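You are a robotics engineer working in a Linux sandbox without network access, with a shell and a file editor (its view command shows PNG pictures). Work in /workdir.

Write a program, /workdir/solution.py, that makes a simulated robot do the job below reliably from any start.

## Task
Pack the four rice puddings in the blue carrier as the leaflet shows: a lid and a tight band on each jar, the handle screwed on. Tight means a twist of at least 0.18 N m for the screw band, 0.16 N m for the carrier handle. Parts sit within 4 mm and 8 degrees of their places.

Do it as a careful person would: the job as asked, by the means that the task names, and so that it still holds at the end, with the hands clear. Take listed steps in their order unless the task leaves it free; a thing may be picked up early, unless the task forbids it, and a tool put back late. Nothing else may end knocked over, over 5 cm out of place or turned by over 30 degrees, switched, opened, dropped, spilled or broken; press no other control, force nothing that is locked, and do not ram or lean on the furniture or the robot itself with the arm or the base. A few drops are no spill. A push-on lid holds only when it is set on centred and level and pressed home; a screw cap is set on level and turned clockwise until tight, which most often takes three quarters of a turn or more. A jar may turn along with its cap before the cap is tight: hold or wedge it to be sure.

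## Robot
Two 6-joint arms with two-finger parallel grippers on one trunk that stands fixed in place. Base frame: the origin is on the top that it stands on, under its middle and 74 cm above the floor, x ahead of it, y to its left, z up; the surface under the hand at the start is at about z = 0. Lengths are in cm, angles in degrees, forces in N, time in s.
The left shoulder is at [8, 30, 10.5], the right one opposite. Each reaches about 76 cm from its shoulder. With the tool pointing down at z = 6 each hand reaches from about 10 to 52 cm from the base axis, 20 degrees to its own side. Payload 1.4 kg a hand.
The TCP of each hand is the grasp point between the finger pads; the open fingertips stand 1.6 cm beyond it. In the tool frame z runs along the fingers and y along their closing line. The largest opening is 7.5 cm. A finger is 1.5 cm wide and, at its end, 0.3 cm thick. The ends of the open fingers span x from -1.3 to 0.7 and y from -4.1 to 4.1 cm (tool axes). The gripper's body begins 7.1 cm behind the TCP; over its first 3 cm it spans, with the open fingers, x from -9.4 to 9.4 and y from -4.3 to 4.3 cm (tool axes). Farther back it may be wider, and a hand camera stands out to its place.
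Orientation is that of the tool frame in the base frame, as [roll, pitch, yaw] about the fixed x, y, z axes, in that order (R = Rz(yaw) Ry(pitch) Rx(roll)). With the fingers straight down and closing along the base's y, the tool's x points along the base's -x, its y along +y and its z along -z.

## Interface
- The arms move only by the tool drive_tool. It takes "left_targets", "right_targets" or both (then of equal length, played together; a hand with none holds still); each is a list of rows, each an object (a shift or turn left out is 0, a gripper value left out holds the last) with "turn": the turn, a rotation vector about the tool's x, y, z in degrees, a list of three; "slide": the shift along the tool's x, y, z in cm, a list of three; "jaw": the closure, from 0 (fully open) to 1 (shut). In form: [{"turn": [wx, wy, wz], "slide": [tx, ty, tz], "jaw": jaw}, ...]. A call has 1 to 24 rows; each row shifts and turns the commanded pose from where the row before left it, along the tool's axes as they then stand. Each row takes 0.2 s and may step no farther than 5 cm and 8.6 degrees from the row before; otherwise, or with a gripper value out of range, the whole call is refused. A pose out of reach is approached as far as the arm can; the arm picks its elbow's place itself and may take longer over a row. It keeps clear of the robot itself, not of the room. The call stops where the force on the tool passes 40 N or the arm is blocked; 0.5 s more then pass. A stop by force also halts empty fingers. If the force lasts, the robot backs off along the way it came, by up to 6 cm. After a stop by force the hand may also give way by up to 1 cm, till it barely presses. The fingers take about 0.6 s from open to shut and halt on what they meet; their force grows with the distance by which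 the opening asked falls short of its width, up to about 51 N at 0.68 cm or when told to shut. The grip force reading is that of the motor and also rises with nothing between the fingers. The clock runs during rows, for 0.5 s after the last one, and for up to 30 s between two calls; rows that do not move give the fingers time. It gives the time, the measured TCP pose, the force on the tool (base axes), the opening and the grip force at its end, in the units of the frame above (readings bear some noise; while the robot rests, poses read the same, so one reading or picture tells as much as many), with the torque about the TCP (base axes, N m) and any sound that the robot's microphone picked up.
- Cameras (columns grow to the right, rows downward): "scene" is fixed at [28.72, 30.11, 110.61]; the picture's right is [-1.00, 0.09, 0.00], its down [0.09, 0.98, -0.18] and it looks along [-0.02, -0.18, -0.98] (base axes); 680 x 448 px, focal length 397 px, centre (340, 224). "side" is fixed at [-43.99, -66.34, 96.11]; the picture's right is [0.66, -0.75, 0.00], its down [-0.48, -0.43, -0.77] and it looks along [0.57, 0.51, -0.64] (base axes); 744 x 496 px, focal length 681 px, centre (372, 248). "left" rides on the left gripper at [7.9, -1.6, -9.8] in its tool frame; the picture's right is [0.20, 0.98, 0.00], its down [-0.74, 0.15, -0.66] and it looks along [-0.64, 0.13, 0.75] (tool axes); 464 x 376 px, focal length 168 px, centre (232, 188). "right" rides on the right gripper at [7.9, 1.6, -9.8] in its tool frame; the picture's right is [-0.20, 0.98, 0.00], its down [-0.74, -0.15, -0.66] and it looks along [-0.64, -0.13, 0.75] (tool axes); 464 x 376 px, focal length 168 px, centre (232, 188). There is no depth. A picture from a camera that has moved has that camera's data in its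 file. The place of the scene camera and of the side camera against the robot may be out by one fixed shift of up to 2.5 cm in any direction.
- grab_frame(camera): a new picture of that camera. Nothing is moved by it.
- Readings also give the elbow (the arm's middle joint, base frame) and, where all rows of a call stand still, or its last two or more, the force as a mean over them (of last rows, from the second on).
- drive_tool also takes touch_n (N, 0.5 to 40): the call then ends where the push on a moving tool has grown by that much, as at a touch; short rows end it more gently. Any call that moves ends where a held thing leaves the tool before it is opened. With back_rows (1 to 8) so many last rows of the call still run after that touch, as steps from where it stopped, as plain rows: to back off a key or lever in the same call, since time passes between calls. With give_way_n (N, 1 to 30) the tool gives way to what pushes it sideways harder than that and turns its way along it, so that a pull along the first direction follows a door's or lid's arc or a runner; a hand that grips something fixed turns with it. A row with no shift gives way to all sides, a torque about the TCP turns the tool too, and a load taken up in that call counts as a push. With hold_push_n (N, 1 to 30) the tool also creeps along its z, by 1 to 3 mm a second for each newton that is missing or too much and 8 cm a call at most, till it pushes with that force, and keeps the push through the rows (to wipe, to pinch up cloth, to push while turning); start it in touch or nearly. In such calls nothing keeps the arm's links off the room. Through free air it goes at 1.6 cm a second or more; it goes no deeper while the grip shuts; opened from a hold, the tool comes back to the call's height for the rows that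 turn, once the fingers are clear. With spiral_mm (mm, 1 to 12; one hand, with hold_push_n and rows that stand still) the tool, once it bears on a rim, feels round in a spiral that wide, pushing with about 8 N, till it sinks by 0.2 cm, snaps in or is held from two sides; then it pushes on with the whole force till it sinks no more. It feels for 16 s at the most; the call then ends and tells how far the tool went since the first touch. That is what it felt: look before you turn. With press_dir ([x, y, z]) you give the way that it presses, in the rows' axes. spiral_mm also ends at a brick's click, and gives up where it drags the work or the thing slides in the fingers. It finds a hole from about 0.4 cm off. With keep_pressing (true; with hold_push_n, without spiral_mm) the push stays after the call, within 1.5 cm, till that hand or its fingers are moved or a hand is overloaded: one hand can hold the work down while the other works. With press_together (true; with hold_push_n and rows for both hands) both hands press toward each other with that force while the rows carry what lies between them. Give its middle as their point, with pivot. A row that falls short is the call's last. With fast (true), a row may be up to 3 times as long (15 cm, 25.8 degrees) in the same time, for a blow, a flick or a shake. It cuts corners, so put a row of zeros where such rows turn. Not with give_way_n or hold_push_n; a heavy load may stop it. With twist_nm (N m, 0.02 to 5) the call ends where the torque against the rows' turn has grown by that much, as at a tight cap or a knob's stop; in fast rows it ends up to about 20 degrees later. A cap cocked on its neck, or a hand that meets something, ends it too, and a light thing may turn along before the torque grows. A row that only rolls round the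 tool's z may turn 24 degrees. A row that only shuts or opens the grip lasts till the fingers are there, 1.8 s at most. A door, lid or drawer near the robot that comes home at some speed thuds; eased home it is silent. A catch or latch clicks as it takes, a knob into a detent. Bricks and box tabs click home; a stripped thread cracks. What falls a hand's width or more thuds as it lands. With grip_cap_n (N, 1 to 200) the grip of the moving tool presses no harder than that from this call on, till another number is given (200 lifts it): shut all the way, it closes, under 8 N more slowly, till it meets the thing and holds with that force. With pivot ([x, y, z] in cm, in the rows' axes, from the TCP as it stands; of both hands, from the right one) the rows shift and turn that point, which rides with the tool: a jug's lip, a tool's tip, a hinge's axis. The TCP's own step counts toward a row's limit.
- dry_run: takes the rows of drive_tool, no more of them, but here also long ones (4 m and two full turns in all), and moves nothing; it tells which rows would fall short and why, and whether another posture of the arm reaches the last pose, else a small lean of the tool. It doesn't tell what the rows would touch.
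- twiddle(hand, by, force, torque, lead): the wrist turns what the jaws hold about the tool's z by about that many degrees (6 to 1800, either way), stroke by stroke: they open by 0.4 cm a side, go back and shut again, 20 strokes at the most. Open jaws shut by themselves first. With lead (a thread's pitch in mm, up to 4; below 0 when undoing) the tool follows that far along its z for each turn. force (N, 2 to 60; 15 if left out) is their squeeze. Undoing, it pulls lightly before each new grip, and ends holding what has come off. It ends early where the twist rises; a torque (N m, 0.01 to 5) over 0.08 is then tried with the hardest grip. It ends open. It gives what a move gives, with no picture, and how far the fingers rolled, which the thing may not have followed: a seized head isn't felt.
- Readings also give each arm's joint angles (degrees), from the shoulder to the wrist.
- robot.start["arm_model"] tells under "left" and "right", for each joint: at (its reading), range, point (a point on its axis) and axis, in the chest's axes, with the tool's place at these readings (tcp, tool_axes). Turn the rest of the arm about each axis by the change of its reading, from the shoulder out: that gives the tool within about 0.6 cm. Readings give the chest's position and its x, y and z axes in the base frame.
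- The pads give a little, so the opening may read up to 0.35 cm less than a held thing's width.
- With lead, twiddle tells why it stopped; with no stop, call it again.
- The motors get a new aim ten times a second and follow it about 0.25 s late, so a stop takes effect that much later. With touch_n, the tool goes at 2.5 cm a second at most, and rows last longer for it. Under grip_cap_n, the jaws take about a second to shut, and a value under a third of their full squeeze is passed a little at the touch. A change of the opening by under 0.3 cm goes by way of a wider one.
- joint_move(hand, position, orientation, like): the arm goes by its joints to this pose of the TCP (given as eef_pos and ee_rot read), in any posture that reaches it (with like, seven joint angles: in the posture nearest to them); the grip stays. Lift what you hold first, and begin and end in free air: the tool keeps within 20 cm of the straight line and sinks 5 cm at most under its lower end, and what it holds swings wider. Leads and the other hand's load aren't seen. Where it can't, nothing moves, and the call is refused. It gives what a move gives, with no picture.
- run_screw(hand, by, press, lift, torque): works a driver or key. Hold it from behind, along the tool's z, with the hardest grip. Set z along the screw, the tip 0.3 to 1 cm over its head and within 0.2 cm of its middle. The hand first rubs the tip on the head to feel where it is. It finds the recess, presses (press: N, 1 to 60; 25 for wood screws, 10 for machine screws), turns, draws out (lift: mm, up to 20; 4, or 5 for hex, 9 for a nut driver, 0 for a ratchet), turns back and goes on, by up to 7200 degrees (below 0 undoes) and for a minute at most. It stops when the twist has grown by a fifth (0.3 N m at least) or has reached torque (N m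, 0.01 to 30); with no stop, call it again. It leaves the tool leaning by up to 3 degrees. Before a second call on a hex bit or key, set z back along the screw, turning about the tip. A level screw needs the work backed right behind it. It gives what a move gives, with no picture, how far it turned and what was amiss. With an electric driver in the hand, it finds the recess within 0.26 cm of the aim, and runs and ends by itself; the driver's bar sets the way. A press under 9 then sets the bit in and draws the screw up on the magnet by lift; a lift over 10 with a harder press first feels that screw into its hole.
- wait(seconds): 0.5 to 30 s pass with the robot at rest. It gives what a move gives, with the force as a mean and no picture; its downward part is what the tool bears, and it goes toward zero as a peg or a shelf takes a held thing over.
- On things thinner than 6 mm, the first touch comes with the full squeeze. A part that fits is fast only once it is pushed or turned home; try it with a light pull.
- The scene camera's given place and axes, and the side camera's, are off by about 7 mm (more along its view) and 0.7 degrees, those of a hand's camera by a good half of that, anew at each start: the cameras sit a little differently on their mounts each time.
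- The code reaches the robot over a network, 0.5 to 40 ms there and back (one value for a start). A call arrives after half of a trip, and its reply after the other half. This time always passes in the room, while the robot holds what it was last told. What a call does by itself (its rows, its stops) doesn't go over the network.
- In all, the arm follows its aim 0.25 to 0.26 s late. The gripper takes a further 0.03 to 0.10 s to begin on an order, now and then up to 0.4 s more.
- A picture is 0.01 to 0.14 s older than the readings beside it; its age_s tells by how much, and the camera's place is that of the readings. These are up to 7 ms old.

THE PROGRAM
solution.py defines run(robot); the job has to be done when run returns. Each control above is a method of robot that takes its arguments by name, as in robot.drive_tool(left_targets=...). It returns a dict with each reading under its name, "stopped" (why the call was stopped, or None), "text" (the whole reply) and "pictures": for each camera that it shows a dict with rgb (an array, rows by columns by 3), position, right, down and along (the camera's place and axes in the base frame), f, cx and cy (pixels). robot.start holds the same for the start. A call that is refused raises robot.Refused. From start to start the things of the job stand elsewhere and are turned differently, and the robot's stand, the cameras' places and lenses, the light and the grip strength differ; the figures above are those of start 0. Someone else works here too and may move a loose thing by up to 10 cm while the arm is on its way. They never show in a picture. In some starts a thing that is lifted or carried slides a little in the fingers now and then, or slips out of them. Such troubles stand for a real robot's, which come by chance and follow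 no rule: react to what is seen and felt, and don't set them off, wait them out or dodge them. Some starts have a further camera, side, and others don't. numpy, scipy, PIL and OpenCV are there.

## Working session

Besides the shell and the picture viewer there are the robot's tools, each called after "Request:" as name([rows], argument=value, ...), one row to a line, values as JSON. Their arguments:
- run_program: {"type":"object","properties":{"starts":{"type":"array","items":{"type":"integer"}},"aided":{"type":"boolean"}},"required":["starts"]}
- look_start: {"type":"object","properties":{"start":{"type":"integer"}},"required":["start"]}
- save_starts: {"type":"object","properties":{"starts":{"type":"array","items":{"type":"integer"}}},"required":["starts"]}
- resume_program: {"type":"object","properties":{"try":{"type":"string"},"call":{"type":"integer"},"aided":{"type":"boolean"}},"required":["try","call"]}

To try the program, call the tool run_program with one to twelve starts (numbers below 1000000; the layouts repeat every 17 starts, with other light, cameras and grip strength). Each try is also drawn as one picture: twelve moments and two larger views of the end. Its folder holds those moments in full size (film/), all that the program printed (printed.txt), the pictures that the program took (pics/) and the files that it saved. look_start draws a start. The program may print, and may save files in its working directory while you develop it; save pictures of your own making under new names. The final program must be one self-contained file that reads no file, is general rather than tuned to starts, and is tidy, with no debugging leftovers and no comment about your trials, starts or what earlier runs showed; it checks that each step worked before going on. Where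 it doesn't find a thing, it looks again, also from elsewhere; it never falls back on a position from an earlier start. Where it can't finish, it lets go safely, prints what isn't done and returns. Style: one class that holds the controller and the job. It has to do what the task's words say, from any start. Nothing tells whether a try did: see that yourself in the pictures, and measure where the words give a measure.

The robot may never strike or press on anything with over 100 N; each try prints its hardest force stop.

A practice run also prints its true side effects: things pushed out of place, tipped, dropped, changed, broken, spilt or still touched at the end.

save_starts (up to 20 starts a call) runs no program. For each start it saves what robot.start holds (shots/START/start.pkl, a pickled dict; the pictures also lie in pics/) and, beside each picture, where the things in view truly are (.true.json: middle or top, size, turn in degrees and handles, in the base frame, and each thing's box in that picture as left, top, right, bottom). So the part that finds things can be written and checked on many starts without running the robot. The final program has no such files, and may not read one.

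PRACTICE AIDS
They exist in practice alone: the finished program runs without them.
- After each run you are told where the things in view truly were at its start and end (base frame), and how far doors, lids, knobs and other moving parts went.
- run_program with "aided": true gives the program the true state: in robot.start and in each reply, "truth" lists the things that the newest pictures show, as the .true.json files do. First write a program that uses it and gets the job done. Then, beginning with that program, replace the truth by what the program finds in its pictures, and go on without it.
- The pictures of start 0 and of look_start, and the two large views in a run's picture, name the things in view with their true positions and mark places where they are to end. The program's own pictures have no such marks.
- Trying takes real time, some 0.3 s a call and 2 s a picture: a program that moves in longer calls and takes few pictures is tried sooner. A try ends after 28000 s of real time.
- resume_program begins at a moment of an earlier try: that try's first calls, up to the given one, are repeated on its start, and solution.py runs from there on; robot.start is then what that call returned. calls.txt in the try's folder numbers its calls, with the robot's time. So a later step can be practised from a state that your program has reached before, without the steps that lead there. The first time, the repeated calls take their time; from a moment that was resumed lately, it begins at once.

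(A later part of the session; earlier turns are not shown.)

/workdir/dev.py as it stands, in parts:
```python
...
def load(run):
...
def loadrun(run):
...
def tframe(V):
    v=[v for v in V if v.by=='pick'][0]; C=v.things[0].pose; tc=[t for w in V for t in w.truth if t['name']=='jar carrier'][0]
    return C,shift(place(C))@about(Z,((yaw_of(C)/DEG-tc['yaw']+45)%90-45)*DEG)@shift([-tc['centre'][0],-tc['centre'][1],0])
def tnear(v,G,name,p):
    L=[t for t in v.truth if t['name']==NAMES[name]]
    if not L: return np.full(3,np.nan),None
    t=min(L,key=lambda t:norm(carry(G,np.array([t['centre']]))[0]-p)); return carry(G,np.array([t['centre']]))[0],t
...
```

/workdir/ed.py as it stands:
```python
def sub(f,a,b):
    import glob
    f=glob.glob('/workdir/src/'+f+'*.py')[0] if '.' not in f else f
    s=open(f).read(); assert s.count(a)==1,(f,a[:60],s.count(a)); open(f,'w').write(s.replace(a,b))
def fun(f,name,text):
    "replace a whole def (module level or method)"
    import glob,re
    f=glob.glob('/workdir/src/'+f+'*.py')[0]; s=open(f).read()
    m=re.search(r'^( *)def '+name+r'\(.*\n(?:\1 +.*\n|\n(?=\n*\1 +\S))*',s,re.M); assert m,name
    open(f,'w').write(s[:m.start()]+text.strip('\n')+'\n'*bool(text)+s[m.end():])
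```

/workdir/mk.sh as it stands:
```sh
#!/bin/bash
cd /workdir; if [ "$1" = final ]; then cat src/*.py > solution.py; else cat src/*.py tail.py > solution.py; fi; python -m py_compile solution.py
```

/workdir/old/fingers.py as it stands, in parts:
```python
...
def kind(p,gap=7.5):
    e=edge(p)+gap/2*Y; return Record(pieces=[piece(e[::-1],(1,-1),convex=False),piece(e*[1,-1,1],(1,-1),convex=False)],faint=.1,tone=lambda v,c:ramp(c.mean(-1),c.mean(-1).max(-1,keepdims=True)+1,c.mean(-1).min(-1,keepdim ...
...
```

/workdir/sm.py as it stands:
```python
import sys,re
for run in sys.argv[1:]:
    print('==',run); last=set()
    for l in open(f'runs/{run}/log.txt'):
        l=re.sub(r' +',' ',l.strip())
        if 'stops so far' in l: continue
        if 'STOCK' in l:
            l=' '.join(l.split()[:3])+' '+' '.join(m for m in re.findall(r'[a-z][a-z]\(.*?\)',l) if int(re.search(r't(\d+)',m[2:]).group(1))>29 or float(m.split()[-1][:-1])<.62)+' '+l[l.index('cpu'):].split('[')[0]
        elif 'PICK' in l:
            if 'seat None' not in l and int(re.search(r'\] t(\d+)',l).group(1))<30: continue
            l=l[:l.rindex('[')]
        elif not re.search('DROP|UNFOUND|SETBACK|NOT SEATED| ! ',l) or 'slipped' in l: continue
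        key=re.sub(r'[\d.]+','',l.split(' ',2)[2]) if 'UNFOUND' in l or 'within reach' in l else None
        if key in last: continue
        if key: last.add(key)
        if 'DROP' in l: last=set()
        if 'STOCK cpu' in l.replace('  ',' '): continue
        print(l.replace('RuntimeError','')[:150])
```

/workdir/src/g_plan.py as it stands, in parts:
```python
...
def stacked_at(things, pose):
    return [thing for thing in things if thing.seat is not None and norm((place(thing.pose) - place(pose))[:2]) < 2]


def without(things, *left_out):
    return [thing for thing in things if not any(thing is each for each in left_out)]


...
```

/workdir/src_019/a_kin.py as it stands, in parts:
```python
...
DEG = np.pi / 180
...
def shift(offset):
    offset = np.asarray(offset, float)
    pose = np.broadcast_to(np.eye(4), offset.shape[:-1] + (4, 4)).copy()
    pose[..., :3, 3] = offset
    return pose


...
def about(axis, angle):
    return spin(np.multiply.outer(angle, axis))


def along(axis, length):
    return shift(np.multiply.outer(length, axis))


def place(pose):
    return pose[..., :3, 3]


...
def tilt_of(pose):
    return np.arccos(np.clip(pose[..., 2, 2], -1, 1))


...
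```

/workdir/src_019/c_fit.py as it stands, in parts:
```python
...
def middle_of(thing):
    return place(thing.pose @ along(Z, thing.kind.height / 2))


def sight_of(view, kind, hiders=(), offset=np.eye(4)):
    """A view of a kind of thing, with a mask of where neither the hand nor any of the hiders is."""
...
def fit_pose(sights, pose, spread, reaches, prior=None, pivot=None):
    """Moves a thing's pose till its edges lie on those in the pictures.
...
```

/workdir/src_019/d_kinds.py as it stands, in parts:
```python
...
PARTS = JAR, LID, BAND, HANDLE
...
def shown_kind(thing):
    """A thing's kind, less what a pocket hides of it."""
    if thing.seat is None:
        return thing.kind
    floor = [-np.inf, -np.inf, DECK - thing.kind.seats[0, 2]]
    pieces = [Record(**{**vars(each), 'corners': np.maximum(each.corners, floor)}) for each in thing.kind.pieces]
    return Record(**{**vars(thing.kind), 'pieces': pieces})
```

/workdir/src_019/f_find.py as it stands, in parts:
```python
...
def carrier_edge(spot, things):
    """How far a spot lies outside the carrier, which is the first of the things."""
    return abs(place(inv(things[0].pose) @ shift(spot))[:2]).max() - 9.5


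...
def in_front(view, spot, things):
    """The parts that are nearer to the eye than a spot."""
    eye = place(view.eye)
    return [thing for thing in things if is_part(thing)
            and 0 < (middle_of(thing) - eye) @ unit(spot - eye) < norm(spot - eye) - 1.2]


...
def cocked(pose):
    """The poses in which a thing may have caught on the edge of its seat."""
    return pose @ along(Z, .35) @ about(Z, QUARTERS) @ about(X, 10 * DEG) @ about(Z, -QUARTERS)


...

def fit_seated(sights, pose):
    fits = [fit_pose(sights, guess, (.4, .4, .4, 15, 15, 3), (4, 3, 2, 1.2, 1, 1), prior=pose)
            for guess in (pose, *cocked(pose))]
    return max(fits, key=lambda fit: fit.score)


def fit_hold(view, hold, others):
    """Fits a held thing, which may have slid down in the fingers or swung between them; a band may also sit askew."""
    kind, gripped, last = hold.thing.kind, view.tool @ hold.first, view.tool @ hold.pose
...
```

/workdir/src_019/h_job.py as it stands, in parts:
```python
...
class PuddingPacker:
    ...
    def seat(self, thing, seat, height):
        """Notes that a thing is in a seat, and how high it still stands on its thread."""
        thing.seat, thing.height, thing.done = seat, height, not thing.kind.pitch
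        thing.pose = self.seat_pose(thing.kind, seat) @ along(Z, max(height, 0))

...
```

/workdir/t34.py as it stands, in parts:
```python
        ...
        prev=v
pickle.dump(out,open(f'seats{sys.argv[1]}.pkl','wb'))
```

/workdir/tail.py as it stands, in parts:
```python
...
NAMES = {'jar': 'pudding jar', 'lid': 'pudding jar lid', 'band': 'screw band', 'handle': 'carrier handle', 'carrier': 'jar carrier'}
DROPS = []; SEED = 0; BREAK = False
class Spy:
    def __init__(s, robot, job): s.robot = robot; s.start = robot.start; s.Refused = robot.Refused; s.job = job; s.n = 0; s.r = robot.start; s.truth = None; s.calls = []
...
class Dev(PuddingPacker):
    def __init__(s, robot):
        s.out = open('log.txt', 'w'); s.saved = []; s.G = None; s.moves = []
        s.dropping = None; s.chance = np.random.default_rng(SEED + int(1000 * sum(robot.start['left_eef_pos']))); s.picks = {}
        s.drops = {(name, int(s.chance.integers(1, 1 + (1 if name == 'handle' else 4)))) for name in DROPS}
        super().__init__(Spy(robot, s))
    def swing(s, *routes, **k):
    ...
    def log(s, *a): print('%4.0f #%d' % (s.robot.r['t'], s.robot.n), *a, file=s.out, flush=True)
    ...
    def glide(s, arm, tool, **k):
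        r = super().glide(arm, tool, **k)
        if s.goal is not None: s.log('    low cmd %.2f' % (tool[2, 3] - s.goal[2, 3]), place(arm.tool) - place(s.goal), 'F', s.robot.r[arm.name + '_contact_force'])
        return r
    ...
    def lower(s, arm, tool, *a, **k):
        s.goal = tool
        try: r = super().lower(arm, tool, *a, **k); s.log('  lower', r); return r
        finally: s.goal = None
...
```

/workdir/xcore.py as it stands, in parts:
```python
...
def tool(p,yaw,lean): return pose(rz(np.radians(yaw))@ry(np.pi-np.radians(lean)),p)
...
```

```bash
cd /workdir && cat > t57.py <<'E'
from dev import *
import glob
R=sorted(os.path.basename(os.path.dirname(f)) for f in glob.glob('runs/0[12]*/views.pkl') if os.path.basename(os.path.dirname(f))[:3] in('016','017','018','020'))[int(sys.argv[1])::2]
out=[]
for run in R:
    A,V=loadrun(run); C,G=tframe(V)
    for v in V:
        if v.by not in('bring','screw'): continue
        S=[t for t in v.things if t.seat is not None]; tip=place(v.tool)
        near=min(S,key=lambda t:norm((place(t.pose)-tip-2*v.tool[:3,2])[:2])); st=stacked_at(v.things,near.pose); thing=max(st,key=lambda t:[k is t.kind for k in PARTS].index(True))
        si=[sight_of(v,shown_kind(thing),in_front(v,middle_of(thing),without(v.things,thing)))]
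        f=fit_seated(si,thing.pose); l=fit_pose(si,thing.pose,(.4,.4,.1,.5,.5,3),(4,3,2,1.2,1,1))
        p,t=tnear(v,G,thing.kind.name,middle_of(thing))
        out.append((run,v.n,thing.kind.name,f.score,place(f.pose)-place(thing.pose),tilt_of(f.pose)/DEG,l.score,place(l.pose)-place(thing.pose),t and t['tilt'],p-middle_of(thing)))
pickle.dump(out,open(f'seats{sys.argv[1]}.pkl','wb'))
E
(python t57.py 0 & python t57.py 1; wait) 2>&1 | tail; python - <<'E'
import pickle,numpy as np
np.set_printoptions(precision=2,suppress=True,linewidth=220)
O=pickle.load(open('/workdir/seats0.pkl','rb'))+pickle.load(open('/workdir/seats1.pkl','rb'))
for k in('jar','lid','band','handle'):
    g=[o for o in O if o[2]==k and o[8] is not None and o[8]<4 and np.linalg.norm(o[9])<1]
    d=np.array([o[3]-o[6] for o in g]); print(k,len(g),'free-level',np.percentile(d,[0,50,90,99,100]),'tilt',np.percentile([o[5] for o in g],[50,90,99,100]),'level score',np.percentile([o[6] for o in g],[0,1,10,50]))
    for o in O:
        if o[2]==k and (o[5]>4.5 or not any(o is x for x in g)): print('    ',o[0],o[1],'%.2f'%o[3],o[4],'t%.1f'%o[5],'L %.2f'%o[6],o[7],'true',o[8],o[9])
E
```

```text
jar 112 free-level [-0.02  0.01  0.03  0.05  0.07] tilt [0.53 1.33 3.77 4.71] level score [0.52 0.55 0.61 0.67]
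     016_start31 209 0.63 [-0.1   0.16 -0.17] t4.7 L 0.65 [-0.09  0.08 -0.05] true 0 [-0.1  -0.06  0.  ]
lid 105 free-level [-0.02  0.02  0.05  0.1   0.13] tilt [0.94 1.96 2.89 3.17] level score [0.66 0.68 0.74 0.81]
     016_start32 371 0.83 [ 0.08 -0.04  0.11] t9.5 L 0.53 [0.22 0.34 0.03] true 11 [-0.14 -0.05  0.4 ]
band 318 free-level [-0.01  0.01  0.03  0.09  0.13] tilt [0.6  1.17 2.37 3.47] level score [0.58 0.6  0.66 0.73]
handle 78 free-level [-0.01  0.02  0.04  0.05  0.05] tilt [0.72 1.16 1.39 1.44] level score [0.6  0.6  0.66 0.75]
```

```bash
cd /workdir && python - <<'E'
from ed import *
fun('f','fit_seated','''
def fit_seated(sights, pose):
    """Fits a thing in its seat. It counts as aslant only if that fits clearly better."""
    reaches = 4, 3, 2, 1.2, 1, 1
    level = fit_pose(sights, pose, (.4, .4, .4, .5, .5, 3), reaches)
    aslant = [fit_pose(sights, guess, (.4, .4, .4, 15, 15, 3), reaches, prior=pose) for guess in (pose, *cocked(pose))]
    return max(level, *aslant, key=lambda fit: fit.score + .04 * (fit is level))
''')
sub('tail.py',"DROPS = []; SEED = 0; BREAK = False","DROPS = []; SEED = 0; BREAK = False; COCK = ['lid', 'jar', 'band']")
sub('tail.py',"""        s.goal = tool
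        try:""","""        name = arm.hold.thing.kind.name
        if name in COCK and carrier_edge(a[0], s.things) < 0:
            s.lowered[name] = s.lowered.get(name, 0) + 1
            if s.lowered[name] == s.cock[name]:
                off, up = {'lid': (.38, .4), 'jar': (.55, 1.7), 'band': (.6, .9)}[name]
                tool = shift(about(Z, s.chance.uniform(0, 6.28))[:3, 0] * off + up * Z) @ tool; s.log('DROP cocked', name)
                s.glide(arm, along(Z, .7) @ tool, pace=.1); s.glide(arm, tool, pace=.08); return True
        s.goal = tool
        try:""")
sub('tail.py',"        super().__init__(Spy(robot, s))","        s.lowered = {}; s.cock = {name: int(s.chance.choice([2, 4, 4])) for name in COCK}\n        super().__init__(Spy(robot, s))")
E
./mk.sh
```

```text
(no output)
```

Request:
run_program(starts=[3,4,6,7,9,10,12,13], aided=true)

```text
start 3: the program ran to its end; ended at 1172 s after 748 calls; force stops 0; side effects: none; picture: runs/021_start3/film.png
truly, at the start (base frame, cm): jar carrier middle [36.7, 3.5, 2.0], turned -97.0 degrees; pudding jar middle [47.2, 31.4, 4.3], turned -89.0 degrees; pudding jar lid middle [39.0, -15.0, 2.1], turned -167.0 degrees; pudding jar middle [28.7, 43.8, 4.3], turned -26.0 degrees; pudding jar lid middle [33.8, -22.3, 2.1], turned 54.0 degrees; pudding jar middle [38.3, 18.7, 4.1], turned 39.0 degrees; pudding jar lid middle [34.6, -31.3, 2.1], turned 69.0 degrees; pudding jar middle [48.6, 43.1, 4.3], turned -42.0 degrees; pudding jar lid middle [21.9, -4.8, 1.1], turned -179.0 degrees; screw band middle [47.8, -27.0, 1.8], turned -171.0 degrees; screw band middle [44.5, -40.0, 1.8], turned 111.0 degrees; screw band middle [26.3, -37.1, 1.8], turned 122.0 degrees; screw band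 middle [24.7, -26.5, 1.8], turned 86.0 degrees; carrier handle middle [16.3, -18.6, 1.6], turned 175.0 degrees; pudding board middle [34.3, 33.3, 0.5], turned -94.0 degrees; lid board middle [35.1, -27.3, 1.0], turned -94.0 degrees
truly, at the end (base frame, cm): jar carrier middle [36.7, 3.5, 2.0], turned -97.0 degrees; pudding jar middle [40.7, -1.7, 4.3], turned -97.0 degrees; pudding jar lid middle [40.7, -1.7, 8.1], turned -150.0 degrees; pudding jar middle [41.9, 7.4, 4.3], turned -97.0 degrees; pudding jar lid middle [31.6, -0.5, 8.1], turned 72.0 degrees; pudding jar middle [32.8, 8.6, 4.3], turned 85.0 degrees; pudding jar lid middle [41.8, 7.5, 8.1], turned 123.0 degrees; pudding jar middle [31.6, -0.5, 4.3], turned -95.0 degrees; pudding jar lid middle [32.8, 8.6, 8.1], turned -138.0 degrees; screw band middle [40.7, -1.7, 7.4], turned 91.0 degrees; screw band middle [31.6, -0.5, 7.4], turned 81.0 degrees; screw band middle [32.8, 8.6, 7.4], turned 53.0 degrees; screw band middle [41.9, 7.4, 7.4], turned 3.0 degrees; carrier handle middle [36.7, 3.5, 8.9], turned 22.0 degrees; pudding board middle [34.3, 33.3, 0.5], turned -94.0 degrees; lid board middle [35.1, -27.3, 1.0], turned -94.0 degrees
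Looking again: the jar does not sit right.
Looking again: the lid does not sit right.
Looking again: the lid does not go into its place.
real 1146 cpu 111

start 4: the program ran to its end; ended at 1120 s after 693 calls; force stops 0; side effects: none; picture: runs/021_start4/film.png
truly, at the start (base frame, cm): jar carrier middle [38.8, 16.3, 2.0], turned -80.0 degrees; pudding jar middle [47.7, 35.0, 4.3], turned -110.0 degrees; pudding jar lid middle [42.1, -5.4, 2.1], turned 15.0 degrees; pudding jar middle [20.3, 18.7, 3.3], turned -177.0 degrees; pudding jar lid middle [53.2, -21.5, 1.1], turned -174.0 degrees; pudding jar middle [26.0, 34.9, 4.3], turned 93.0 degrees; pudding jar lid middle [28.8, -30.9, 1.3], turned 34.0 degrees; pudding jar middle [19.9, 26.9, 3.3], turned 30.0 degrees; pudding jar lid middle [17.5, -10.9, 1.1], turned 138.0 degrees; screw band middle [44.2, -27.3, 1.8], turned 83.0 degrees; screw band middle [32.9, -16.4, 1.8], turned -99.0 degrees; screw band middle [17.2, 9.5, 0.8], turned -38.0 degrees; screw band middle [20.7, -1.9, 1.3], turned 36.0 degrees; carrier handle middle [32.6, 1.3, 6.1], turned -140.0 degrees; pudding board middle [37.3, 42.1, 0.5], turned -91.0 degrees; lid board middle [35.5, -16.0, 1.0], turned -90.0 degrees
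truly, at the end (base frame, cm): jar carrier middle [38.8, 16.3, 2.0], turned -80.0 degrees; pudding jar middle [44.1, 12.6, 4.3], turned -81.0 degrees; pudding jar lid middle [44.1, 12.5, 8.1], turned -5.0 degrees; pudding jar middle [42.5, 21.7, 4.3], turned -78.0 degrees; pudding jar lid middle [35.0, 11.0, 8.1], turned -154.0 degrees; pudding jar middle [35.1, 11.0, 4.3], turned 101.0 degrees; pudding jar lid middle [42.5, 21.6, 8.1], turned 114.0 degrees; pudding jar middle [33.4, 20.0, 4.3], turned 102.0 degrees; pudding jar lid middle [33.4, 20.0, 8.1], turned -164.0 degrees; screw band middle [35.1, 11.0, 7.4], turned 22.0 degrees; screw band middle [42.5, 21.7, 7.4], turned -149.0 degrees; screw band middle [44.1, 12.6, 7.4], turned -167.0 degrees; screw band middle [33.4, 20.0, 7.4], turned -14.0 degrees; carrier handle middle [38.8, 16.3, 8.9], turned 162.0 degrees; napkin middle [34.5, -47.9, 2.1], its own corners [[37.2, -40.3, 0.1], [42.2, -48.4, 0.1], [32.9, -59.1, 0.1], [26.0, -52.7, 0.1]], 27% lying open; daisy pitcher middle [22.5, -59.8, 6.0], turned -90.0 degrees
Looking again: the lid does not sit right.
Looking again: the band does not sit right.
Looking again: no loose lid is seen.
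real 1162 cpu 117

start 6: the program ran to its end; ended at 861 s after 512 calls; force stops 0; side effects: none; picture: runs/021_start6/film.png
truly, at the start (base frame, cm): jar carrier middle [37.8, -3.8, 2.0], turned 99.0 degrees; pudding jar middle [30.4, 14.0, 4.3], turned -91.0 degrees; pudding jar lid middle [26.7, -48.5, 2.1], turned -15.0 degrees; pudding jar middle [25.1, 37.7, 3.8], turned 54.0 degrees; pudding jar lid middle [35.7, -19.9, 1.1], turned -166.0 degrees; pudding jar middle [37.4, 35.8, 4.3], turned 109.0 degrees; pudding jar lid middle [23.5, -25.6, 2.1], turned 25.0 degrees; pudding jar middle [48.2, 25.2, 4.3], turned 126.0 degrees; pudding jar lid middle [21.6, -8.4, 1.1], turned 100.0 degrees; screw band middle [55.2, -36.3, 0.8], turned 159.0 degrees; screw band middle [38.3, -35.5, 1.8], turned 92.0 degrees; screw band middle [42.9, -50.7, 1.3], turned -170.0 degrees; screw band middle [21.9, -39.0, 1.8], turned 161.0 degrees; carrier handle middle [33.1, -48.4, 7.1], turned 16.0 degrees; pudding board middle [34.7, 22.9, 0.5], turned -84.0 degrees; napkin middle [34.5, -67.9, 2.1], its own corners [[37.2, -60.3, 0.1], [42.2, -68.4, 0.1], [32.9, -79.1, 0.1], [26.0, -72.7, 0.1]], 27% lying open
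truly, at the end (base frame, cm): jar carrier middle [37.8, -3.8, 2.0], turned 99.0 degrees; pudding jar middle [41.7, 1.4, 4.3], turned -171.0 degrees; pudding jar lid middle [41.6, 1.4, 8.1], turned 20.0 degrees; pudding jar middle [32.5, -0.1, 4.3], turned -80.0 degrees; pudding jar lid middle [32.6, -0.1, 8.1], turned -130.0 degrees; pudding jar middle [34.0, -9.1, 4.3], turned 12.0 degrees; pudding jar lid middle [43.1, -7.7, 8.1], turned 8.0 degrees; pudding jar middle [43.1, -7.7, 4.3], turned 10.0 degrees; pudding jar lid middle [34.0, -9.1, 8.1], turned 81.0 degrees; screw band middle [41.7, 1.4, 7.4], turned 33.0 degrees; screw band middle [32.5, -0.1, 7.4], turned 59.0 degrees; screw band middle [34.0, -9.1, 7.4], turned -161.0 degrees; screw band middle [43.1, -7.7, 7.4], turned 180.0 degrees; carrier handle middle [37.8, -3.8, 8.9], turned 89.0 degrees; lid board middle [34.8, -35.7, 1.0], turned -88.0 degrees; pudding board middle [34.7, 22.9, 0.5], turned -84.0 degrees
real 860 cpu 45

start 7: the program ran to its end; ended at 1036 s after 629 calls; force stops 0; side effects: none; picture: runs/021_start7/film.png
truly, at the start (base frame, cm): jar carrier middle [38.2, 21.4, 2.0], turned -62.0 degrees; pudding jar middle [22.8, 64.6, 4.3], turned 39.0 degrees; pudding jar lid middle [34.8, -21.4, 1.1], turned 101.0 degrees; pudding jar middle [21.0, 50.7, 4.3], turned 118.0 degrees; pudding jar lid middle [47.9, -11.1, 2.1], turned 71.0 degrees; pudding jar middle [37.2, 49.7, 4.3], turned 32.0 degrees; pudding jar lid middle [20.9, 19.5, 1.1], turned 27.0 degrees; pudding jar middle [15.7, 43.4, 3.8], turned -25.0 degrees; pudding jar lid middle [42.7, -20.0, 1.7], turned -128.0 degrees; screw band middle [26.9, -18.9, 1.8], turned 168.0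 degrees; screw band middle [16.5, -3.9, 0.8], turned 110.0 degrees; screw band middle [20.5, 10.9, 0.8], turned -110.0 degrees; screw band middle [19.1, -13.4, 1.3], turned -95.0 degrees; carrier handle middle [37.6, -10.9, 7.1], turned 5.0 degrees; napkin middle [34.5, -37.9, 2.1], its own corners [[37.2, -30.3, 0.1], [42.2, -38.4, 0.1], [32.9, -49.1, 0.1], [26.0, -42.7, 0.1]], 27% lying open; pudding carrier leaflet middle [62.9, 20.7, 13.3], turned -91.0 degrees
truly, at the end (base frame, cm): jar carrier middle [38.2, 21.4, 2.0], turned -62.0 degrees; pudding jar middle [40.0, 27.6, 4.3], turned 29.0 degrees; pudding jar lid middle [32.0, 23.3, 8.1], turned 159.0 degrees; pudding jar middle [36.3, 15.2, 4.3], turned 30.0 degrees; pudding jar lid middle [44.4, 19.5, 8.1], turned 110.0 degrees; pudding jar middle [44.4, 19.5, 4.3], turned 31.0 degrees; pudding jar lid middle [40.0, 27.6, 8.1], turned 21.0 degrees; pudding jar middle [32.0, 23.3, 4.3], turned -150.0 degrees; pudding jar lid middle [36.3, 15.2, 8.1], turned -82.0 degrees; screw band middle [36.3, 15.2, 7.4], turned 108.0 degrees; screw band middle [44.4, 19.5, 7.4], turned 50.0 degrees; screw band middle [32.0, 23.3, 7.4], turned -178.0 degrees; screw band middle [40.0, 27.6, 7.4], turned 176.0 degrees; carrier handle middle [38.2, 21.4, 8.9], turned 49.0 degrees; daisy pitcher middle [22.5, -49.8, 6.0], turned -90.0 degrees; napkin middle [34.5, -37.9, 2.1], its own corners [[37.2, -30.3, 0.1], [42.2, -38.4, 0.1], [32.9, -49.1, 0.1], [26.0, -42.7, 0.1]], 27% lying open
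truly, parts that move: left lid clip turns from 0 (shut) to 70 (open) degrees: 70 at the start, 70 to 70 on the way, 70 at the end
Looking again: the lid does not go into its place.
real 1092 cpu 80

start 9: the program ran to its end; ended at 1180 s after 734 calls; force stops 0; side effects: none; picture: runs/021_start9/film.png
truly, at the start (base frame, cm): jar carrier middle [34.4, 5.4, 2.0], turned -86.0 degrees; pudding jar middle [47.5, 44.3, 4.3], turned -101.0 degrees; pudding jar lid middle [47.4, -12.7, 2.1], turned -54.0 degrees; pudding jar middle [38.4, 49.4, 4.3], turned 70.0 degrees; pudding jar lid middle [17.4, -9.4, 1.1], turned -145.0 degrees; pudding jar middle [22.4, 29.4, 4.3], turned 84.0 degrees; pudding jar lid middle [38.7, -10.2, 2.1], turned 24.0 degrees; pudding jar middle [42.0, 24.1, 4.3], turned -19.0 degrees; pudding jar lid middle [17.2, -1.9, 1.1], turned 5.0 degrees; screw band middle [15.6, -21.9, 0.8], turned 58.0 degrees; screw band middle [37.5, -23.5, 1.8], turned 75.0 degrees; screw band middle [24.0, -29.0, 1.8], turned 64.0 degrees; screw band middle [46.4, -30.8, 1.8], turned -64.0 degrees; carrier handle middle [49.9, -4.8, 6.1], turned -98.0 degrees; pudding board middle [35.5, 37.0, 0.5], turned -90.0 degrees; lid board middle [35.5, -21.0, 1.0], turned -90.0 degrees
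truly, at the end (base frame, cm): jar carrier middle [34.4, 5.4, 2.0], turned -86.0 degrees; pudding jar middle [30.1, 0.5, 4.3], turned -87.0 degrees; pudding jar lid middle [29.5, 9.7, 8.1], turned -60.0 degrees; pudding jar middle [38.7, 10.3, 4.3], turned 5.0 degrees; pudding jar lid middle [38.7, 10.2, 8.1], turned -100.0 degrees; pudding jar middle [29.5, 9.6, 4.3], turned -85.0 degrees; pudding jar lid middle [39.3, 1.2, 8.1], turned 48.0 degrees; pudding jar middle [39.3, 1.2, 4.3], turned 4.0 degrees; pudding jar lid middle [30.0, 0.5, 8.1], turned -10.0 degrees; screw band middle [38.7, 10.3, 7.4], turned -4.0 degrees; screw band middle [39.3, 1.2, 7.4], turned 9.0 degrees; screw band middle [29.5, 9.6, 7.4], turned -100.0 degrees; screw band middle [30.1, 0.5, 7.4], turned -119.0 degrees; carrier handle middle [34.4, 5.4, 8.9], turned -73.0 degrees; napkin middle [34.5, -52.9, 2.1], its own corners [[37.2, -45.3, 0.1], [42.2, -53.4, 0.1], [32.9, -64.1, 0.1], [26.0, -57.7, 0.1]], 27% lying open; pudding board middle [35.5, 37.0, 0.5], turned -90.0 degrees
Looking again: the jar does not sit right.
Looking again: the fingers missed the band.
Looking again: the band does not sit right.
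Looking again: no loose lid is seen.
real 1212 cpu 158

start 10: the program ran to its end; ended at 1194 s after 767 calls; force stops 0; side effects: none; picture: runs/021_start10/film.png
truly, at the start (base frame, cm): jar carrier middle [35.2, 6.1, 2.0], turned -83.0 degrees; pudding jar middle [36.7, 27.4, 4.3], turned 161.0 degrees; pudding jar lid middle [54.8, -27.4, 1.1], turned 149.0 degrees; pudding jar middle [28.7, 45.3, 4.3], turned -107.0 degrees; pudding jar lid middle [43.5, -13.2, 2.1], turned -55.0 degrees; pudding jar middle [17.8, 9.8, 3.3], turned 73.0 degrees; pudding jar lid middle [25.6, -17.1, 2.1], turned -69.0 degrees; pudding jar middle [26.5, 30.7, 4.3], turned 47.0 degrees; pudding jar lid middle [18.5, -24.9, 1.1], turned 82.0 degrees; screw band middle [29.3, -36.6, 1.8], turned -85.0 degrees; screw band middle [46.1, -21.5, 1.8], turned 8.0 degrees; screw band middle [43.1, -33.2, 1.8], turned 78.0 degrees; screw band middle [17.4, -14.9, 0.8], turned -148.0 degrees; carrier handle middle [33.5, -43.1, 6.1], turned -155.0 degrees; lid board middle [35.5, -26.0, 1.0], turned -90.0 degrees; pudding board middle [35.7, 34.1, 0.5], turned -84.0 degrees
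truly, at the end (base frame, cm): jar carrier middle [35.2, 6.1, 2.0], turned -83.0 degrees; pudding jar middle [31.2, 1.0, 4.3], turned 98.0 degrees; pudding jar lid middle [40.4, 2.2, 8.1], turned -177.0 degrees; pudding jar middle [39.1, 11.3, 4.3], turned 98.0 degrees; pudding jar lid middle [30.0, 10.2, 8.1], turned 4.0 degrees; pudding jar middle [40.3, 2.2, 4.3], turned 8.0 degrees; pudding jar lid middle [31.2, 0.9, 8.1], turned -65.0 degrees; pudding jar middle [30.0, 10.2, 4.3], turned 98.0 degrees; pudding jar lid middle [39.0, 11.3, 8.1], turned 139.0 degrees; screw band middle [39.1, 11.3, 7.4], turned -92.0 degrees; screw band middle [30.0, 10.2, 7.4], turned -60.0 degrees; screw band middle [31.2, 1.0, 7.4], turned 30.0 degrees; screw band middle [40.3, 2.2, 7.4], turned 94.0 degrees; carrier handle middle [35.2, 6.1, 8.9], turned -73.0 degrees; pudding board middle [35.7, 34.1, 0.5], turned -84.0 degrees; napkin middle [34.5, -57.9, 2.1], its own corners [[37.2, -50.3, 0.1], [42.2, -58.4, 0.1], [32.9, -69.1, 0.1], [26.0, -62.7, 0.1]], 27% lying open
Looking again: the lid does not go into its place.
Looking again: the lid does not go into its place.
Looking again: the lid is not where it was.
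real 1186 cpu 126

start 12: the program ran to its end; ended at 1365 s after 884 calls; force stops 0; side effects: none; picture: runs/021_start12/film.png
truly, at the start (base frame, cm): jar carrier middle [39.7, 4.6, 2.0], turned -175.0 degrees; pudding jar middle [26.3, 27.4, 4.3], turned -24.0 degrees; pudding jar lid middle [31.2, -10.2, 1.1], turned 6.0 degrees; pudding jar middle [28.1, 45.1, 4.3], turned -90.0 degrees; pudding jar lid middle [15.6, 4.6, 1.1], turned 122.0 degrees; pudding jar middle [40.6, 36.2, 4.3], turned -53.0 degrees; pudding jar lid middle [16.3, -15.3, 1.1], turned -138.0 degrees; pudding jar middle [45.1, 47.1, 3.9], turned -119.0 degrees; pudding jar lid middle [28.5, -35.9, 2.1], turned -99.0 degrees; screw band middle [34.5, -26.6, 1.8], turned 91.0 degrees; screw band middle [44.2, -40.8, 1.4], turned -146.0 degrees; screw band middle [19.6, -5.7, 0.8], turned 53.0 degrees; screw band middle [41.3, -18.1, 1.8], turned 13.0 degrees; carrier handle middle [36.0, -43.7, 6.1], turned 32.0 degrees; pudding board middle [36.5, 32.2, 0.5], turned -91.0 degrees; lid board middle [35.5, -26.0, 1.0], turned -90.0 degrees
truly, at the end (base frame, cm): jar carrier middle [39.7, 4.6, 2.0], turned -175.0 degrees; pudding jar middle [34.7, 8.8, 4.3], turned -84.0 degrees; pudding jar lid middle [35.6, -0.5, 8.1], turned 15.0 degrees; pudding jar middle [35.5, -0.4, 4.3], turned -83.0 degrees; pudding jar lid middle [34.7, 8.8, 8.1], turned 147.0 degrees; pudding jar middle [43.9, 9.6, 4.3], turned -86.0 degrees; pudding jar middle [44.6, 0.5, 4.3], turned -175.0 degrees; pudding jar lid middle [44.7, 0.5, 8.1], turned -48.0 degrees; screw band middle [44.6, 0.5, 7.4], turned 23.0 degrees; screw band middle [43.9, 9.6, 7.4], turned 158.0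 degrees; screw band middle [35.5, -0.4, 7.4], turned -58.0 degrees; screw band middle [34.7, 8.8, 7.4], turned -60.0 degrees; carrier handle middle [39.7, 4.6, 8.9], turned 112.0 degrees; pudding board middle [36.5, 32.2, 0.5], turned -91.0 degrees; napkin middle [34.5, -57.9, 2.1], its own corners [[37.2, -50.3, 0.1], [42.2, -58.4, 0.1], [32.9, -69.1, 0.1], [26.0, -62.7, 0.1]], 27% lying open; lid board middle [35.5, -26.0, 1.0], turned -90.0 degrees
Looking again: the lid does not sit right.
Looking again: the lid does not go into its place.
Looking again: the band does not sit right.
Looking again: the lid is not where it was.
Looking again: no loose lid is seen.
real 1405 cpu 209

start 13: the program ran to its end; ended at 1127 s after 727 calls; force stops 0; side effects: none; picture: runs/021_start13/film.png
truly, at the start (base frame, cm): jar carrier middle [35.4, -8.1, 2.0], turned -91.0 degrees; pudding jar middle [31.6, 10.0, 4.3], turned 1.0 degrees; pudding jar lid middle [34.5, -53.1, 1.1], turned 2.0 degrees; pudding jar middle [52.1, 20.0, 3.8], turned 77.0 degrees; pudding jar lid middle [17.5, -31.1, 1.1], turned -20.0 degrees; pudding jar middle [41.1, 6.7, 3.9], turned -55.0 degrees; pudding jar lid middle [46.9, -27.6, 2.1], turned -128.0 degrees; pudding jar middle [20.2, 6.1, 3.3], turned -17.0 degrees; pudding jar lid middle [21.1, -19.4, 1.1], turned 171.0 degrees; screw band middle [48.8, -42.0, 1.8], turned 93.0 degrees; screw band middle [35.0, -27.0, 1.8], turned -154.0 degrees; screw band middle [32.0, -36.0, 1.8], turned 90.0 degrees; screw band middle [20.4, -43.6, 1.5], turned -69.0 degrees; carrier handle middle [41.9, -34.7, 7.1], turned -87.0 degrees; pudding board middle [35.5, 22.0, 0.5], turned -90.0 degrees; napkin middle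 [34.5, -67.9, 2.1], its own corners [[37.2, -60.3, 0.1], [42.2, -68.4, 0.1], [32.9, -79.1, 0.1], [26.0, -72.7, 0.1]], 27% lying open
truly, at the end (base frame, cm): jar carrier middle [35.4, -8.1, 2.0], turned -91.0 degrees; pudding jar middle [40.0, -3.6, 4.3], turned -92.0 degrees; pudding jar lid middle [30.8, -3.4, 8.1], turned 61.0 degrees; pudding jar middle [39.8, -12.8, 4.3], turned -91.0 degrees; pudding jar lid middle [40.0, -3.5, 8.1], turned 22.0 degrees; pudding jar middle [30.7, -12.6, 4.3], turned -92.0 degrees; pudding jar lid middle [39.8, -12.8, 8.1], turned -85.0 degrees; pudding jar middle [30.8, -3.4, 4.3], turned -91.0 degrees; pudding jar lid middle [30.7, -12.6, 8.1], turned -162.0 degrees; screw band middle [30.8, -3.4, 7.4], turned 39.0 degrees; screw band middle [30.7, -12.6, 7.4], turned -17.0 degrees; screw band middle [40.0, -3.6, 7.4], turned 50.0 degrees; screw band middle [39.8, -12.8, 7.4], turned -134.0 degrees; carrier handle middle [35.4, -8.1, 8.9], turned -35.0 degrees; lid board middle [35.5, -36.0, 1.0], turned -90.0 degrees; pudding board middle [35.5, 22.0, 0.5], turned -90.0 degrees
Looking again: the jar does not sit right.
Looking again: the band does not sit right.
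Looking again: no loose lid is seen.
real 1140 cpu 145
```

```bash
cd /workdir && python sm.py 021_start{3,4,6,7,9,10,12,13} | cut -c1-130; echo; awk '/DROP cocked lid/{f=1} f{print; n++} n>75{exit}' runs/021_start3/log.txt | sed 's/  */ /g' | cut -c1-150
```

```text
== 021_start3
95 #81 STOCK ha(14,-25 t88 0.74) cpu 17 
216 #159 DROP cocked jar
222 #164 NOT SEATED jar 1
222 #164 SETBACK ('the jar does not sit right')
258 #200 STOCK ha(14,-25 t88 0.72) cpu 7 
258 #200 UNFOUND jar [30.54 -0.96 5. ] tilt 23 yaw -96.0
338 #246 DROP cocked lid
343 #250 ! ["right hand out of reach, approached as far as the arm can: row 1 (row 1: the arm can't t
344 #252 NOT SEATED lid 1
344 #252 SETBACK ('the lid does not sit right')
380 #288 NOT SEATED lid 1
380 #288 NOT SEATED jar 1
380 #288 STOCK ha(15,-25 t88 0.70) ja(31,0 t22 0.60) cpu 29 
380 #288 UNFOUND lid [30.02 -2.66 8.8 ] tilt 26 yaw 73.0
469 #346 SETBACK ('the lid does not go into its place')
517 #391 STOCK ha(14,-25 t87 0.71) cpu 12 
891 #617 DROP cocked band
961 #653 PICK handle left lean -65 cost 6.9 [ 14.42 -24.74 1.51] t87 seat None [16. 6. 0.] t0 
== 021_start4
205 #152 DROP cocked jar
285 #216 PICK lid right lean 18 cost 4.3 [ 28.67 -30.75 0.51] t10 seat None [ 16. -18. 0.] t0 
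331 #248 DROP cocked lid
336 #254 NOT SEATED lid 3
336 #254 SETBACK ('the lid does not sit right')
371 #290 NOT SEATED lid 3
488 #358 DROP cocked band
499 #365 NOT SEATED band 0
499 #365 SETBACK ('the band does not sit right')
537 #401 NOT SEATED band 0
537 #401 NOT SEATED lid 0
537 #401 STOCK ba(34,11 t37 0.72) cpu 17 
537 #401 UNFOUND lid [35.06 11.05 8.1 ] tilt 0 yaw -154.0
537 #401 PICK band left lean 18 cost 0.1 [34.1 10.79 7.45] t37 seat 2 [43.91 12.64 6.7 ] t0 
582 #420 SETBACK ('no loose lid is seen')
== 021_start6
162 #115 DROP cocked jar
310 #232 DROP cocked lid
569 #375 DROP cocked band
== 021_start7
213 #153 DROP cocked jar
256 #189 DROP cocked lid
407 #286 SETBACK ('the lid does not go into its place')
454 #331 NOT SEATED jar 1
623 #423 DROP cocked band
== 021_start9
206 #154 DROP cocked jar
213 #159 NOT SEATED jar 1
213 #159 SETBACK ('the jar does not sit right')
248 #195 NOT SEATED jar 1
400 #292 DROP cocked lid
652 #443 SETBACK ('the fingers missed the band')
724 #489 DROP cocked band
733 #496 NOT SEATED band 3
733 #496 SETBACK ('the band does not sit right')
772 #532 NOT SEATED band 3
772 #532 NOT SEATED lid 3
772 #532 STOCK ba(40,9 t36 0.78) cpu 26 
772 #532 UNFOUND lid [40.25 10.19 8.1 ] tilt 0 yaw -101.0
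772 #532 PICK band left lean 34 cost 5.3 [40.04 9.35 7.37] t36 seat None [ 16. -21. 0.] t0 
825 #551 SETBACK ('no loose lid is seen')
== 021_start10
164 #114 DROP cocked jar
260 #195 DROP cocked lid
270 #206 SETBACK ('the lid does not go into its place')
330 #254 UNFOUND jar [32.24 -0.07 5. ] tilt 23 yaw 98.0
419 #319 SETBACK ('the lid does not go into its place')
466 #364 NOT SEATED jar 0
522 #387 SETBACK ('the lid is not where it was')
853 #598 DROP cocked band
== 021_start12
221 #159 DROP cocked jar
302 #217 DROP cocked lid
308 #223 NOT SEATED lid 1
308 #223 SETBACK ('the lid does not sit right')
343 #259 NOT SEATED lid 1
343 #259 NOT SEATED jar 1
343 #259 STOCK ja(35,9 t22 0.59) cpu 26 
343 #259 UNFOUND lid [32.29 8.64 8.8 ] tilt 28 yaw 145.0
441 #334 SETBACK ('the lid does not go into its place')
806 #574 PICK band right lean 10 cost 7.5 [ 44.12 -40.72 0.8 ] t14 seat None [ 16. -45. 0.] t0 
862 #612 DROP cocked band
870 #619 NOT SEATED band 3
870 #619 SETBACK ('the band does not sit right')
906 #655 NOT SEATED band 3
906 #655 NOT SEATED lid 3
906 #655 STOCK li(43,10 t152 0.59) ba(52,-5 t130 0.63) cpu 28 
906 #655 UNFOUND lid [43.58 9.53 8.1 ] tilt 0 yaw -81.0
906 #655 UNFOUND band [44.98 9.64 8.1 ] tilt 40 yaw -71.0
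906 #655 PICK lid left lean -97 cost 14.0 [42.61 9.64 8.7 ] t152 seat None [15.52 10. 1.97] t75 
939 #658 SETBACK ('the lid is not where it was')
975 #694 STOCK ba(45,10 t40 0.68) cpu 28 
975 #694 PICK band left lean 55 cost 9.5 [44.55 9.59 7.43] t40 seat None [16.06 8.87 0.88] t19 
1022 #708 ! ["left hand out of reach, approached as far as the arm can: row 1 (row 1: the arm would me
1033 #719 SETBACK ('no loose lid is seen')
1034 #720 ! ["left hand out of reach, approached as far as the arm can: row 1 (row 1: the arm would me
== 021_start13
161 #115 DROP cocked jar
168 #120 NOT SEATED jar 3
168 #120 SETBACK ('the jar does not sit right')
204 #156 NOT SEATED jar 3
286 #199 PICK jar left lean 36 cost 6.6 [50.82 19.95 0.62] t19 seat None [ 16. -12. 0.] t0 
384 #268 DROP cocked lid
411 #341 PICK lid right lean -28 cost 8.7 [ 17.35 -30.99 0.31] t5 seat None [ 16. -18. 0.] t0 
717 #517 DROP cocked band
727 #524 NOT SEATED band 0
727 #524 SETBACK ('the band does not sit right')
762 #559 NOT SEATED band 0
762 #559 NOT SEATED lid 0
762 #559 STOCK ba(31,-13 t36 0.79) cpu 26 
762 #559 UNFOUND lid [ 30.41 -12.64 8.1 ] tilt 0 yaw -160.0
762 #559 PICK band right lean 18 cost 4.7 [ 31.04 -13.36 7.5 ] t36 seat None [ 16. -45. 0.] t0 
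815 #576 SETBACK ('no loose lid is seen')

 338 #246 DROP cocked lid
 341 #249 hold 0.61 n66 [-0.64 -0.01 -0.04] [-0.4 18.1 0.7] gap 1.28 tilt 2.5 TRUE d[-0.26 -0.37 0.49] z10.0 tilt 11 yaw 88.0
 343 #250 ! ["right hand out of reach, approached as far as the arm can: row 1 (row 1: the arm can't t
 344 #252 measure lid 0.30 n77 [ 0.36 -0.17 0.29] tilt 0.0 TRUE d[-0.85 -1.92 0.41] z8.8 tilt 26 yaw 73.0
 344 #252 NOT SEATED lid 1
 344 #252 SETBACK RuntimeError('the lid does not sit right')
 380 #288 carrier 0.66 n4780 [0.1 0.02 0.02] -0.1 [([36.7, 3.5, 2.0], -97.0)]
 380 #288 measure lid 0.34 n381 [-0.04 -0.7 -0.01] tilt 15.6 TRUE d[-0.41 -1.1 0.75] z8.8 tilt 26 yaw 73.0
 380 #288 NOT SEATED lid 1
 380 #288 measure jar 0.71 n813 [0.03 0.06 0.04] tilt 0.1 TRUE d[ 0.07 0.01 -0.04] z4.3 tilt 0 yaw 82.0
 380 #288 measure jar 0.70 n1002 [-0.02 -0.03 0.01] tilt 0.0 TRUE d[-0.01 -0.07 -0.01] z4.3 tilt 0 yaw -96.0
 380 #288 measure jar 0.67 n1008 [0.02 0.01 0.05] tilt 0.0 TRUE d[-0.02 0.02 -0.05] z4.3 tilt 0 yaw -96.0
 380 #288 measure jar 0.56 n1046 [0.07 0.41 0.71] tilt 17.1 TRUE d[0.04 0.06 0.14] z5.0 tilt 23 yaw -97.0
 380 #288 NOT SEATED jar 1
 380 #288 STOCK bo(33,33 t0 0.91) bo(34,-27 t0 0.76) ha(15,-25 t88 0.70) ja(31,0 t22 0.60) li(38,-15 t2 0.86) li(34,-31 t0 0.85) li(21,-5 t0 0.79) ba(
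 380 #288 UNFOUND lid [30.02 -2.66 8.8 ] tilt 26 yaw 73.0
 380 #288 PICK jar right lean 20 cost 1.5 [30.62 0.2 2.04] t22 seat 1 [30.53 -0.56 1. ] t0 [ 41. 3. 33. 15. 27. -33.]
 414 #291 measure jar 0.50 n278 [-0.03 -0.09 -0.06] tilt 23.2 TRUE d[ 0.11 0.13 -0.01] z5.0 tilt 23 yaw -97.0
 419 #294 grip 5.16 43.6 [ 0.05 -0.11 0.13]
 423 #298 hold 0.63 n275 [-0.07 0.01 -0.28] [ 0.1 1.7 -0. ] gap 5.16 tilt 2.5 TRUE d[-0.04 0.08 0.09] z8.2 tilt 2 yaw -97.0
 423 #298 carrier 0.72 n420 [-0.01 -0.06 -0.02] -0.1 [([36.7, 3.5, 2.0], -97.0)]
 425 #299 low cmd 2.60 [-0.13 -0.34 2.02] F [0.5, 0.8, -1.8]
 426 #300 low cmd 2.10 [-0.09 -0.09 1.64] F [1.0, 1.9, -1.9]
 427 #301 low cmd 1.64 [-0.06 -0.07 1.57] F [0.7, 1.6, -1.7]
 428 #302 low cmd 1.00 [-0.08 -0.05 1.06] F [0.8, 3.0, -2.3]
 429 #303 low cmd 0.40 [-0.07 -0.03 0.61] F [-0.3, 0.1, -1.9]
 430 #304 low cmd -0.45 [-0.06 -0.03 0.03] F [0.2, 0.6, -0.2]
 430 #304 lower True
 433 #307 measure jar 0.53 n262 [-0.02 0.08 0.08] tilt 0.1 TRUE d[ 0.05 -0.08 -0.08] z4.3 tilt 0 yaw -97.0
 433 #307 PICK lid left lean 18 cost 0.0 [20.75 -4.82 0.01] t0 seat 1 [30.52 -0.61 7. ] t0 [-66. 19. 13. 39. -1. 2.]
 442 #312 measure lid 0.86 n87 [ 0.11 -0.14 -0. ] tilt 0.0 TRUE d[-0.05 0.18 -0.01] z1.1 tilt 0 yaw -179.0
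 446 #315 grip 1.27 16.7 [ 0.19 0.09 -0.14]
 450 #319 hold 0.86 n57 [-0.1 0.02 0.18] [ 0.1 -0.4 0. ] gap 1.27 tilt 0.3 TRUE d[-0.08 -0.04 0.04] z10.8 tilt 1 yaw -162.0
 450 #319 carrier 0.69 n881 [ 0.04 0.04 -0.02] -0.4 [([36.7, 3.5, 2.0], -97.0)]
 452 #320 low cmd 1.50 [-0.2 -0.11 2.6 ] F [-0.8, 1.0, 4.2]
 452 #320 lower False
 452 #321 hold 0.88 n58 [-0.12 0.02 0.21] [ 0.1 -0.5 0. ] gap 1.27 tilt 1.2 TRUE d[-0.07 0.02 0.06] z10.8 tilt 0 yaw -162.0
 454 #325 hold 0.87 n58 [-0.15 0.02 0.23] [ 0. -0.3 -0.1] gap 1.27 tilt 0.3 TRUE d[-0.02 0.09 0.02] z10.8 tilt 1 yaw -162.0
 454 #325 carrier 0.67 n893 [-0.02 -0.01 -0.03] 0.1 [([36.7, 3.5, 2.0], -97.0)]
 456 #326 low cmd 1.50 [-0.2 -0.26 2.62] F [1.3, -0.7, 7.1]
 456 #326 lower False
 456 #327 hold 0.86 n57 [-0.13 0.01 0.23] [ 0. 0.2 -0. ] gap 1.27 tilt 0.7 TRUE d[-0.13 -0. 0.08] z10.8 tilt 2 yaw -161.0
 458 #331 hold 0.86 n57 [-0.15 0.02 0.3 ] [0. 1.1 0.1] gap 1.27 tilt 0.1 TRUE d[-0.07 0.06 -0.03] z10.8 tilt 5 yaw -160.0
 458 #331 carrier 0.67 n893 [ 0.01 0. -0.01] 0.0 [([36.7, 3.5, 2.0], -97.0)]
 460 #332 low cmd 1.50 [ 0.35 -0.24 2.63] F [0.4, 0.1, 5.8]
 460 #332 lower False
 460 #333 hold 0.84 n58 [-0.32 0.02 0.2 ] [ 0. 7.2 -0. ] gap 1.27 tilt 4.1 TRUE d[-0. 0.01 0.17] z10.8 tilt 3 yaw -160.0
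 462 #337 hold 0.81 n58 [-0.34 0.03 0.23] [ 0.1 7.2 -0.1] gap 1.26 tilt 0.5 TRUE d[-0.03 0.04 0.03] z10.8 tilt 1 yaw -159.0
 462 #337 carrier 0.67 n902 [ 0. 0.04 -0.03] -0.1 [([36.7, 3.5, 2.0], -97.0)]
 464 #338 low cmd 1.50 [0.26 0. 2.59] F [0.7, -0.4, 6.6]
 464 #338 lower False
 464 #339 hold 0.80 n56 [-0.33 0.03 0.21] [ 0.1 8.2 -0.1] gap 1.27 tilt 0.4 TRUE d[-0.08 0.11 0.12] z10.8 tilt 0 yaw -158.0
 466 #343 hold 0.81 n56 [-0.35 0.03 0.27] [ 0.1 8.9 -0.1] gap 1.27 tilt 0.5 TRUE d[-0.02 0.04 0.05] z10.8 tilt 2 yaw -158.0
 466 #343 carrier 0.67 n914 [-0.05 -0. -0.04] 0.0 [([36.7, 3.5, 2.0], -97.0)]
 468 #344 low cmd 1.50 [-0.02 -0.39 2.59] F [0.7, -0.4, 6.1]
 468 #344 lower False
 468 #345 hold 0.79 n57 [-0.38 0.02 0.27] [ 0.1 9.5 -0.1] gap 1.27 tilt 1.0 TRUE d[-0.11 0.09 0.1 ] z10.8 tilt 0 yaw -158.0
 469 #346 SETBACK RuntimeError('the lid does not go into its place')
 472 #349 hold 0.88 n56 [-0.39 0.02 0.3 ] [-0.1 9.4 0.1] gap 1.27 tilt 1.1 TRUE d[-0.07 0.04 -0.11] z3.0 tilt 3 yaw -179.0
 474 #350 low cmd 1.60 [0.04 0.16 1.7 ] F [0.5, 0.4, -0.1]
 475 #351 low cmd 1.10 [ 0.09 -0.01 1.08] F [0.3, -0.4, 0.5]
 477 #352 low cmd -0.45 [ 0.12 -0.29 0.1 ] F [1.1, 0.0, 2.4]
 477 #352 lower True
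 477 #353 hold 0.87 n56 [-0.43 0.03 0.3 ] [-0.2 9.7 0.2] gap 1.27 tilt 0.3 TRUE d[-0.04 0.04 -0.1 ] z1.1 tilt 1 yaw -179.0
 517 #391 carrier 0.68 n4474 [0.03 0. 0.01] 0.3 [([36.7, 3.5, 2.0], -97.0)]
 517 #391 measure jar 0.71 n923 [ 0.04 0.08 -0.04] tilt 0.0 TRUE d[ 0.06 -0.01 0.04] z4.3 tilt 0 yaw 82.0
 517 #391 measure jar 0.70 n936 [-0.01 -0.03 0.01] tilt 0.0 TRUE d[-0.02 -0.07 -0.01] z4.3 tilt 0 yaw -96.0
 517 #391 measure jar 0.67 n1003 [ 0.01 -0.07 0.1 ] tilt 0.1 TRUE d[-0.02 -0.01 -0.1 ] z4.3 tilt 0 yaw -96.0
 517 #391 measure jar 0.59 n1038 [-0.03 -0.08 0.25] tilt 0.1 TRUE d[ 0.05 0.08 -0.25] z4.3 tilt 0 yaw -97.0
 517 #391 STOCK bo(33,33 t0 0.93) bo(34,-27 t0 0.74) ha(14,-25 t87 0.71) li(34,-31 t0 0.84) li(38,-15 t2 0.84) li(16,-6 t0 0.82) li(30,-0 t14 0.77) ba
 517 #391 PICK lid right lean 18 cost 0.0 [30.09 -0.47 7.59] t14 seat 1 [30.53 -0.54 7. ] t0 [ 45. 24. -11. 63. 15. -7.]
 535 #394 measure lid 0.79 n90 [-0.08 -0.12 -0.03] tilt 14.4 TRUE d[-0.03 0.09 -0.13] z8.5 tilt 16 yaw 73.0
 539 #397 grip 1.26 17.1 [ 0.08 -0.08 0.08]
 542 #401 hold 0.82 n61 [ 0.01 0.05 -0.14] [0.3 0. 0. ] gap 1.26 tilt 1.2 TRUE d[ 0.04 0.09 -0.13] z10.0 tilt 3 yaw 69.0
 542 #401 carrier 0.67 n676 [-0.05 -0.02 -0.01] 0.3 [([36.7, 3.5, 2.0], -97.0)]
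 544 #402 low cmd 1.50 [ 0.07 -0.07 1.4 ] F [1.1, 1.6, -0.3]
```

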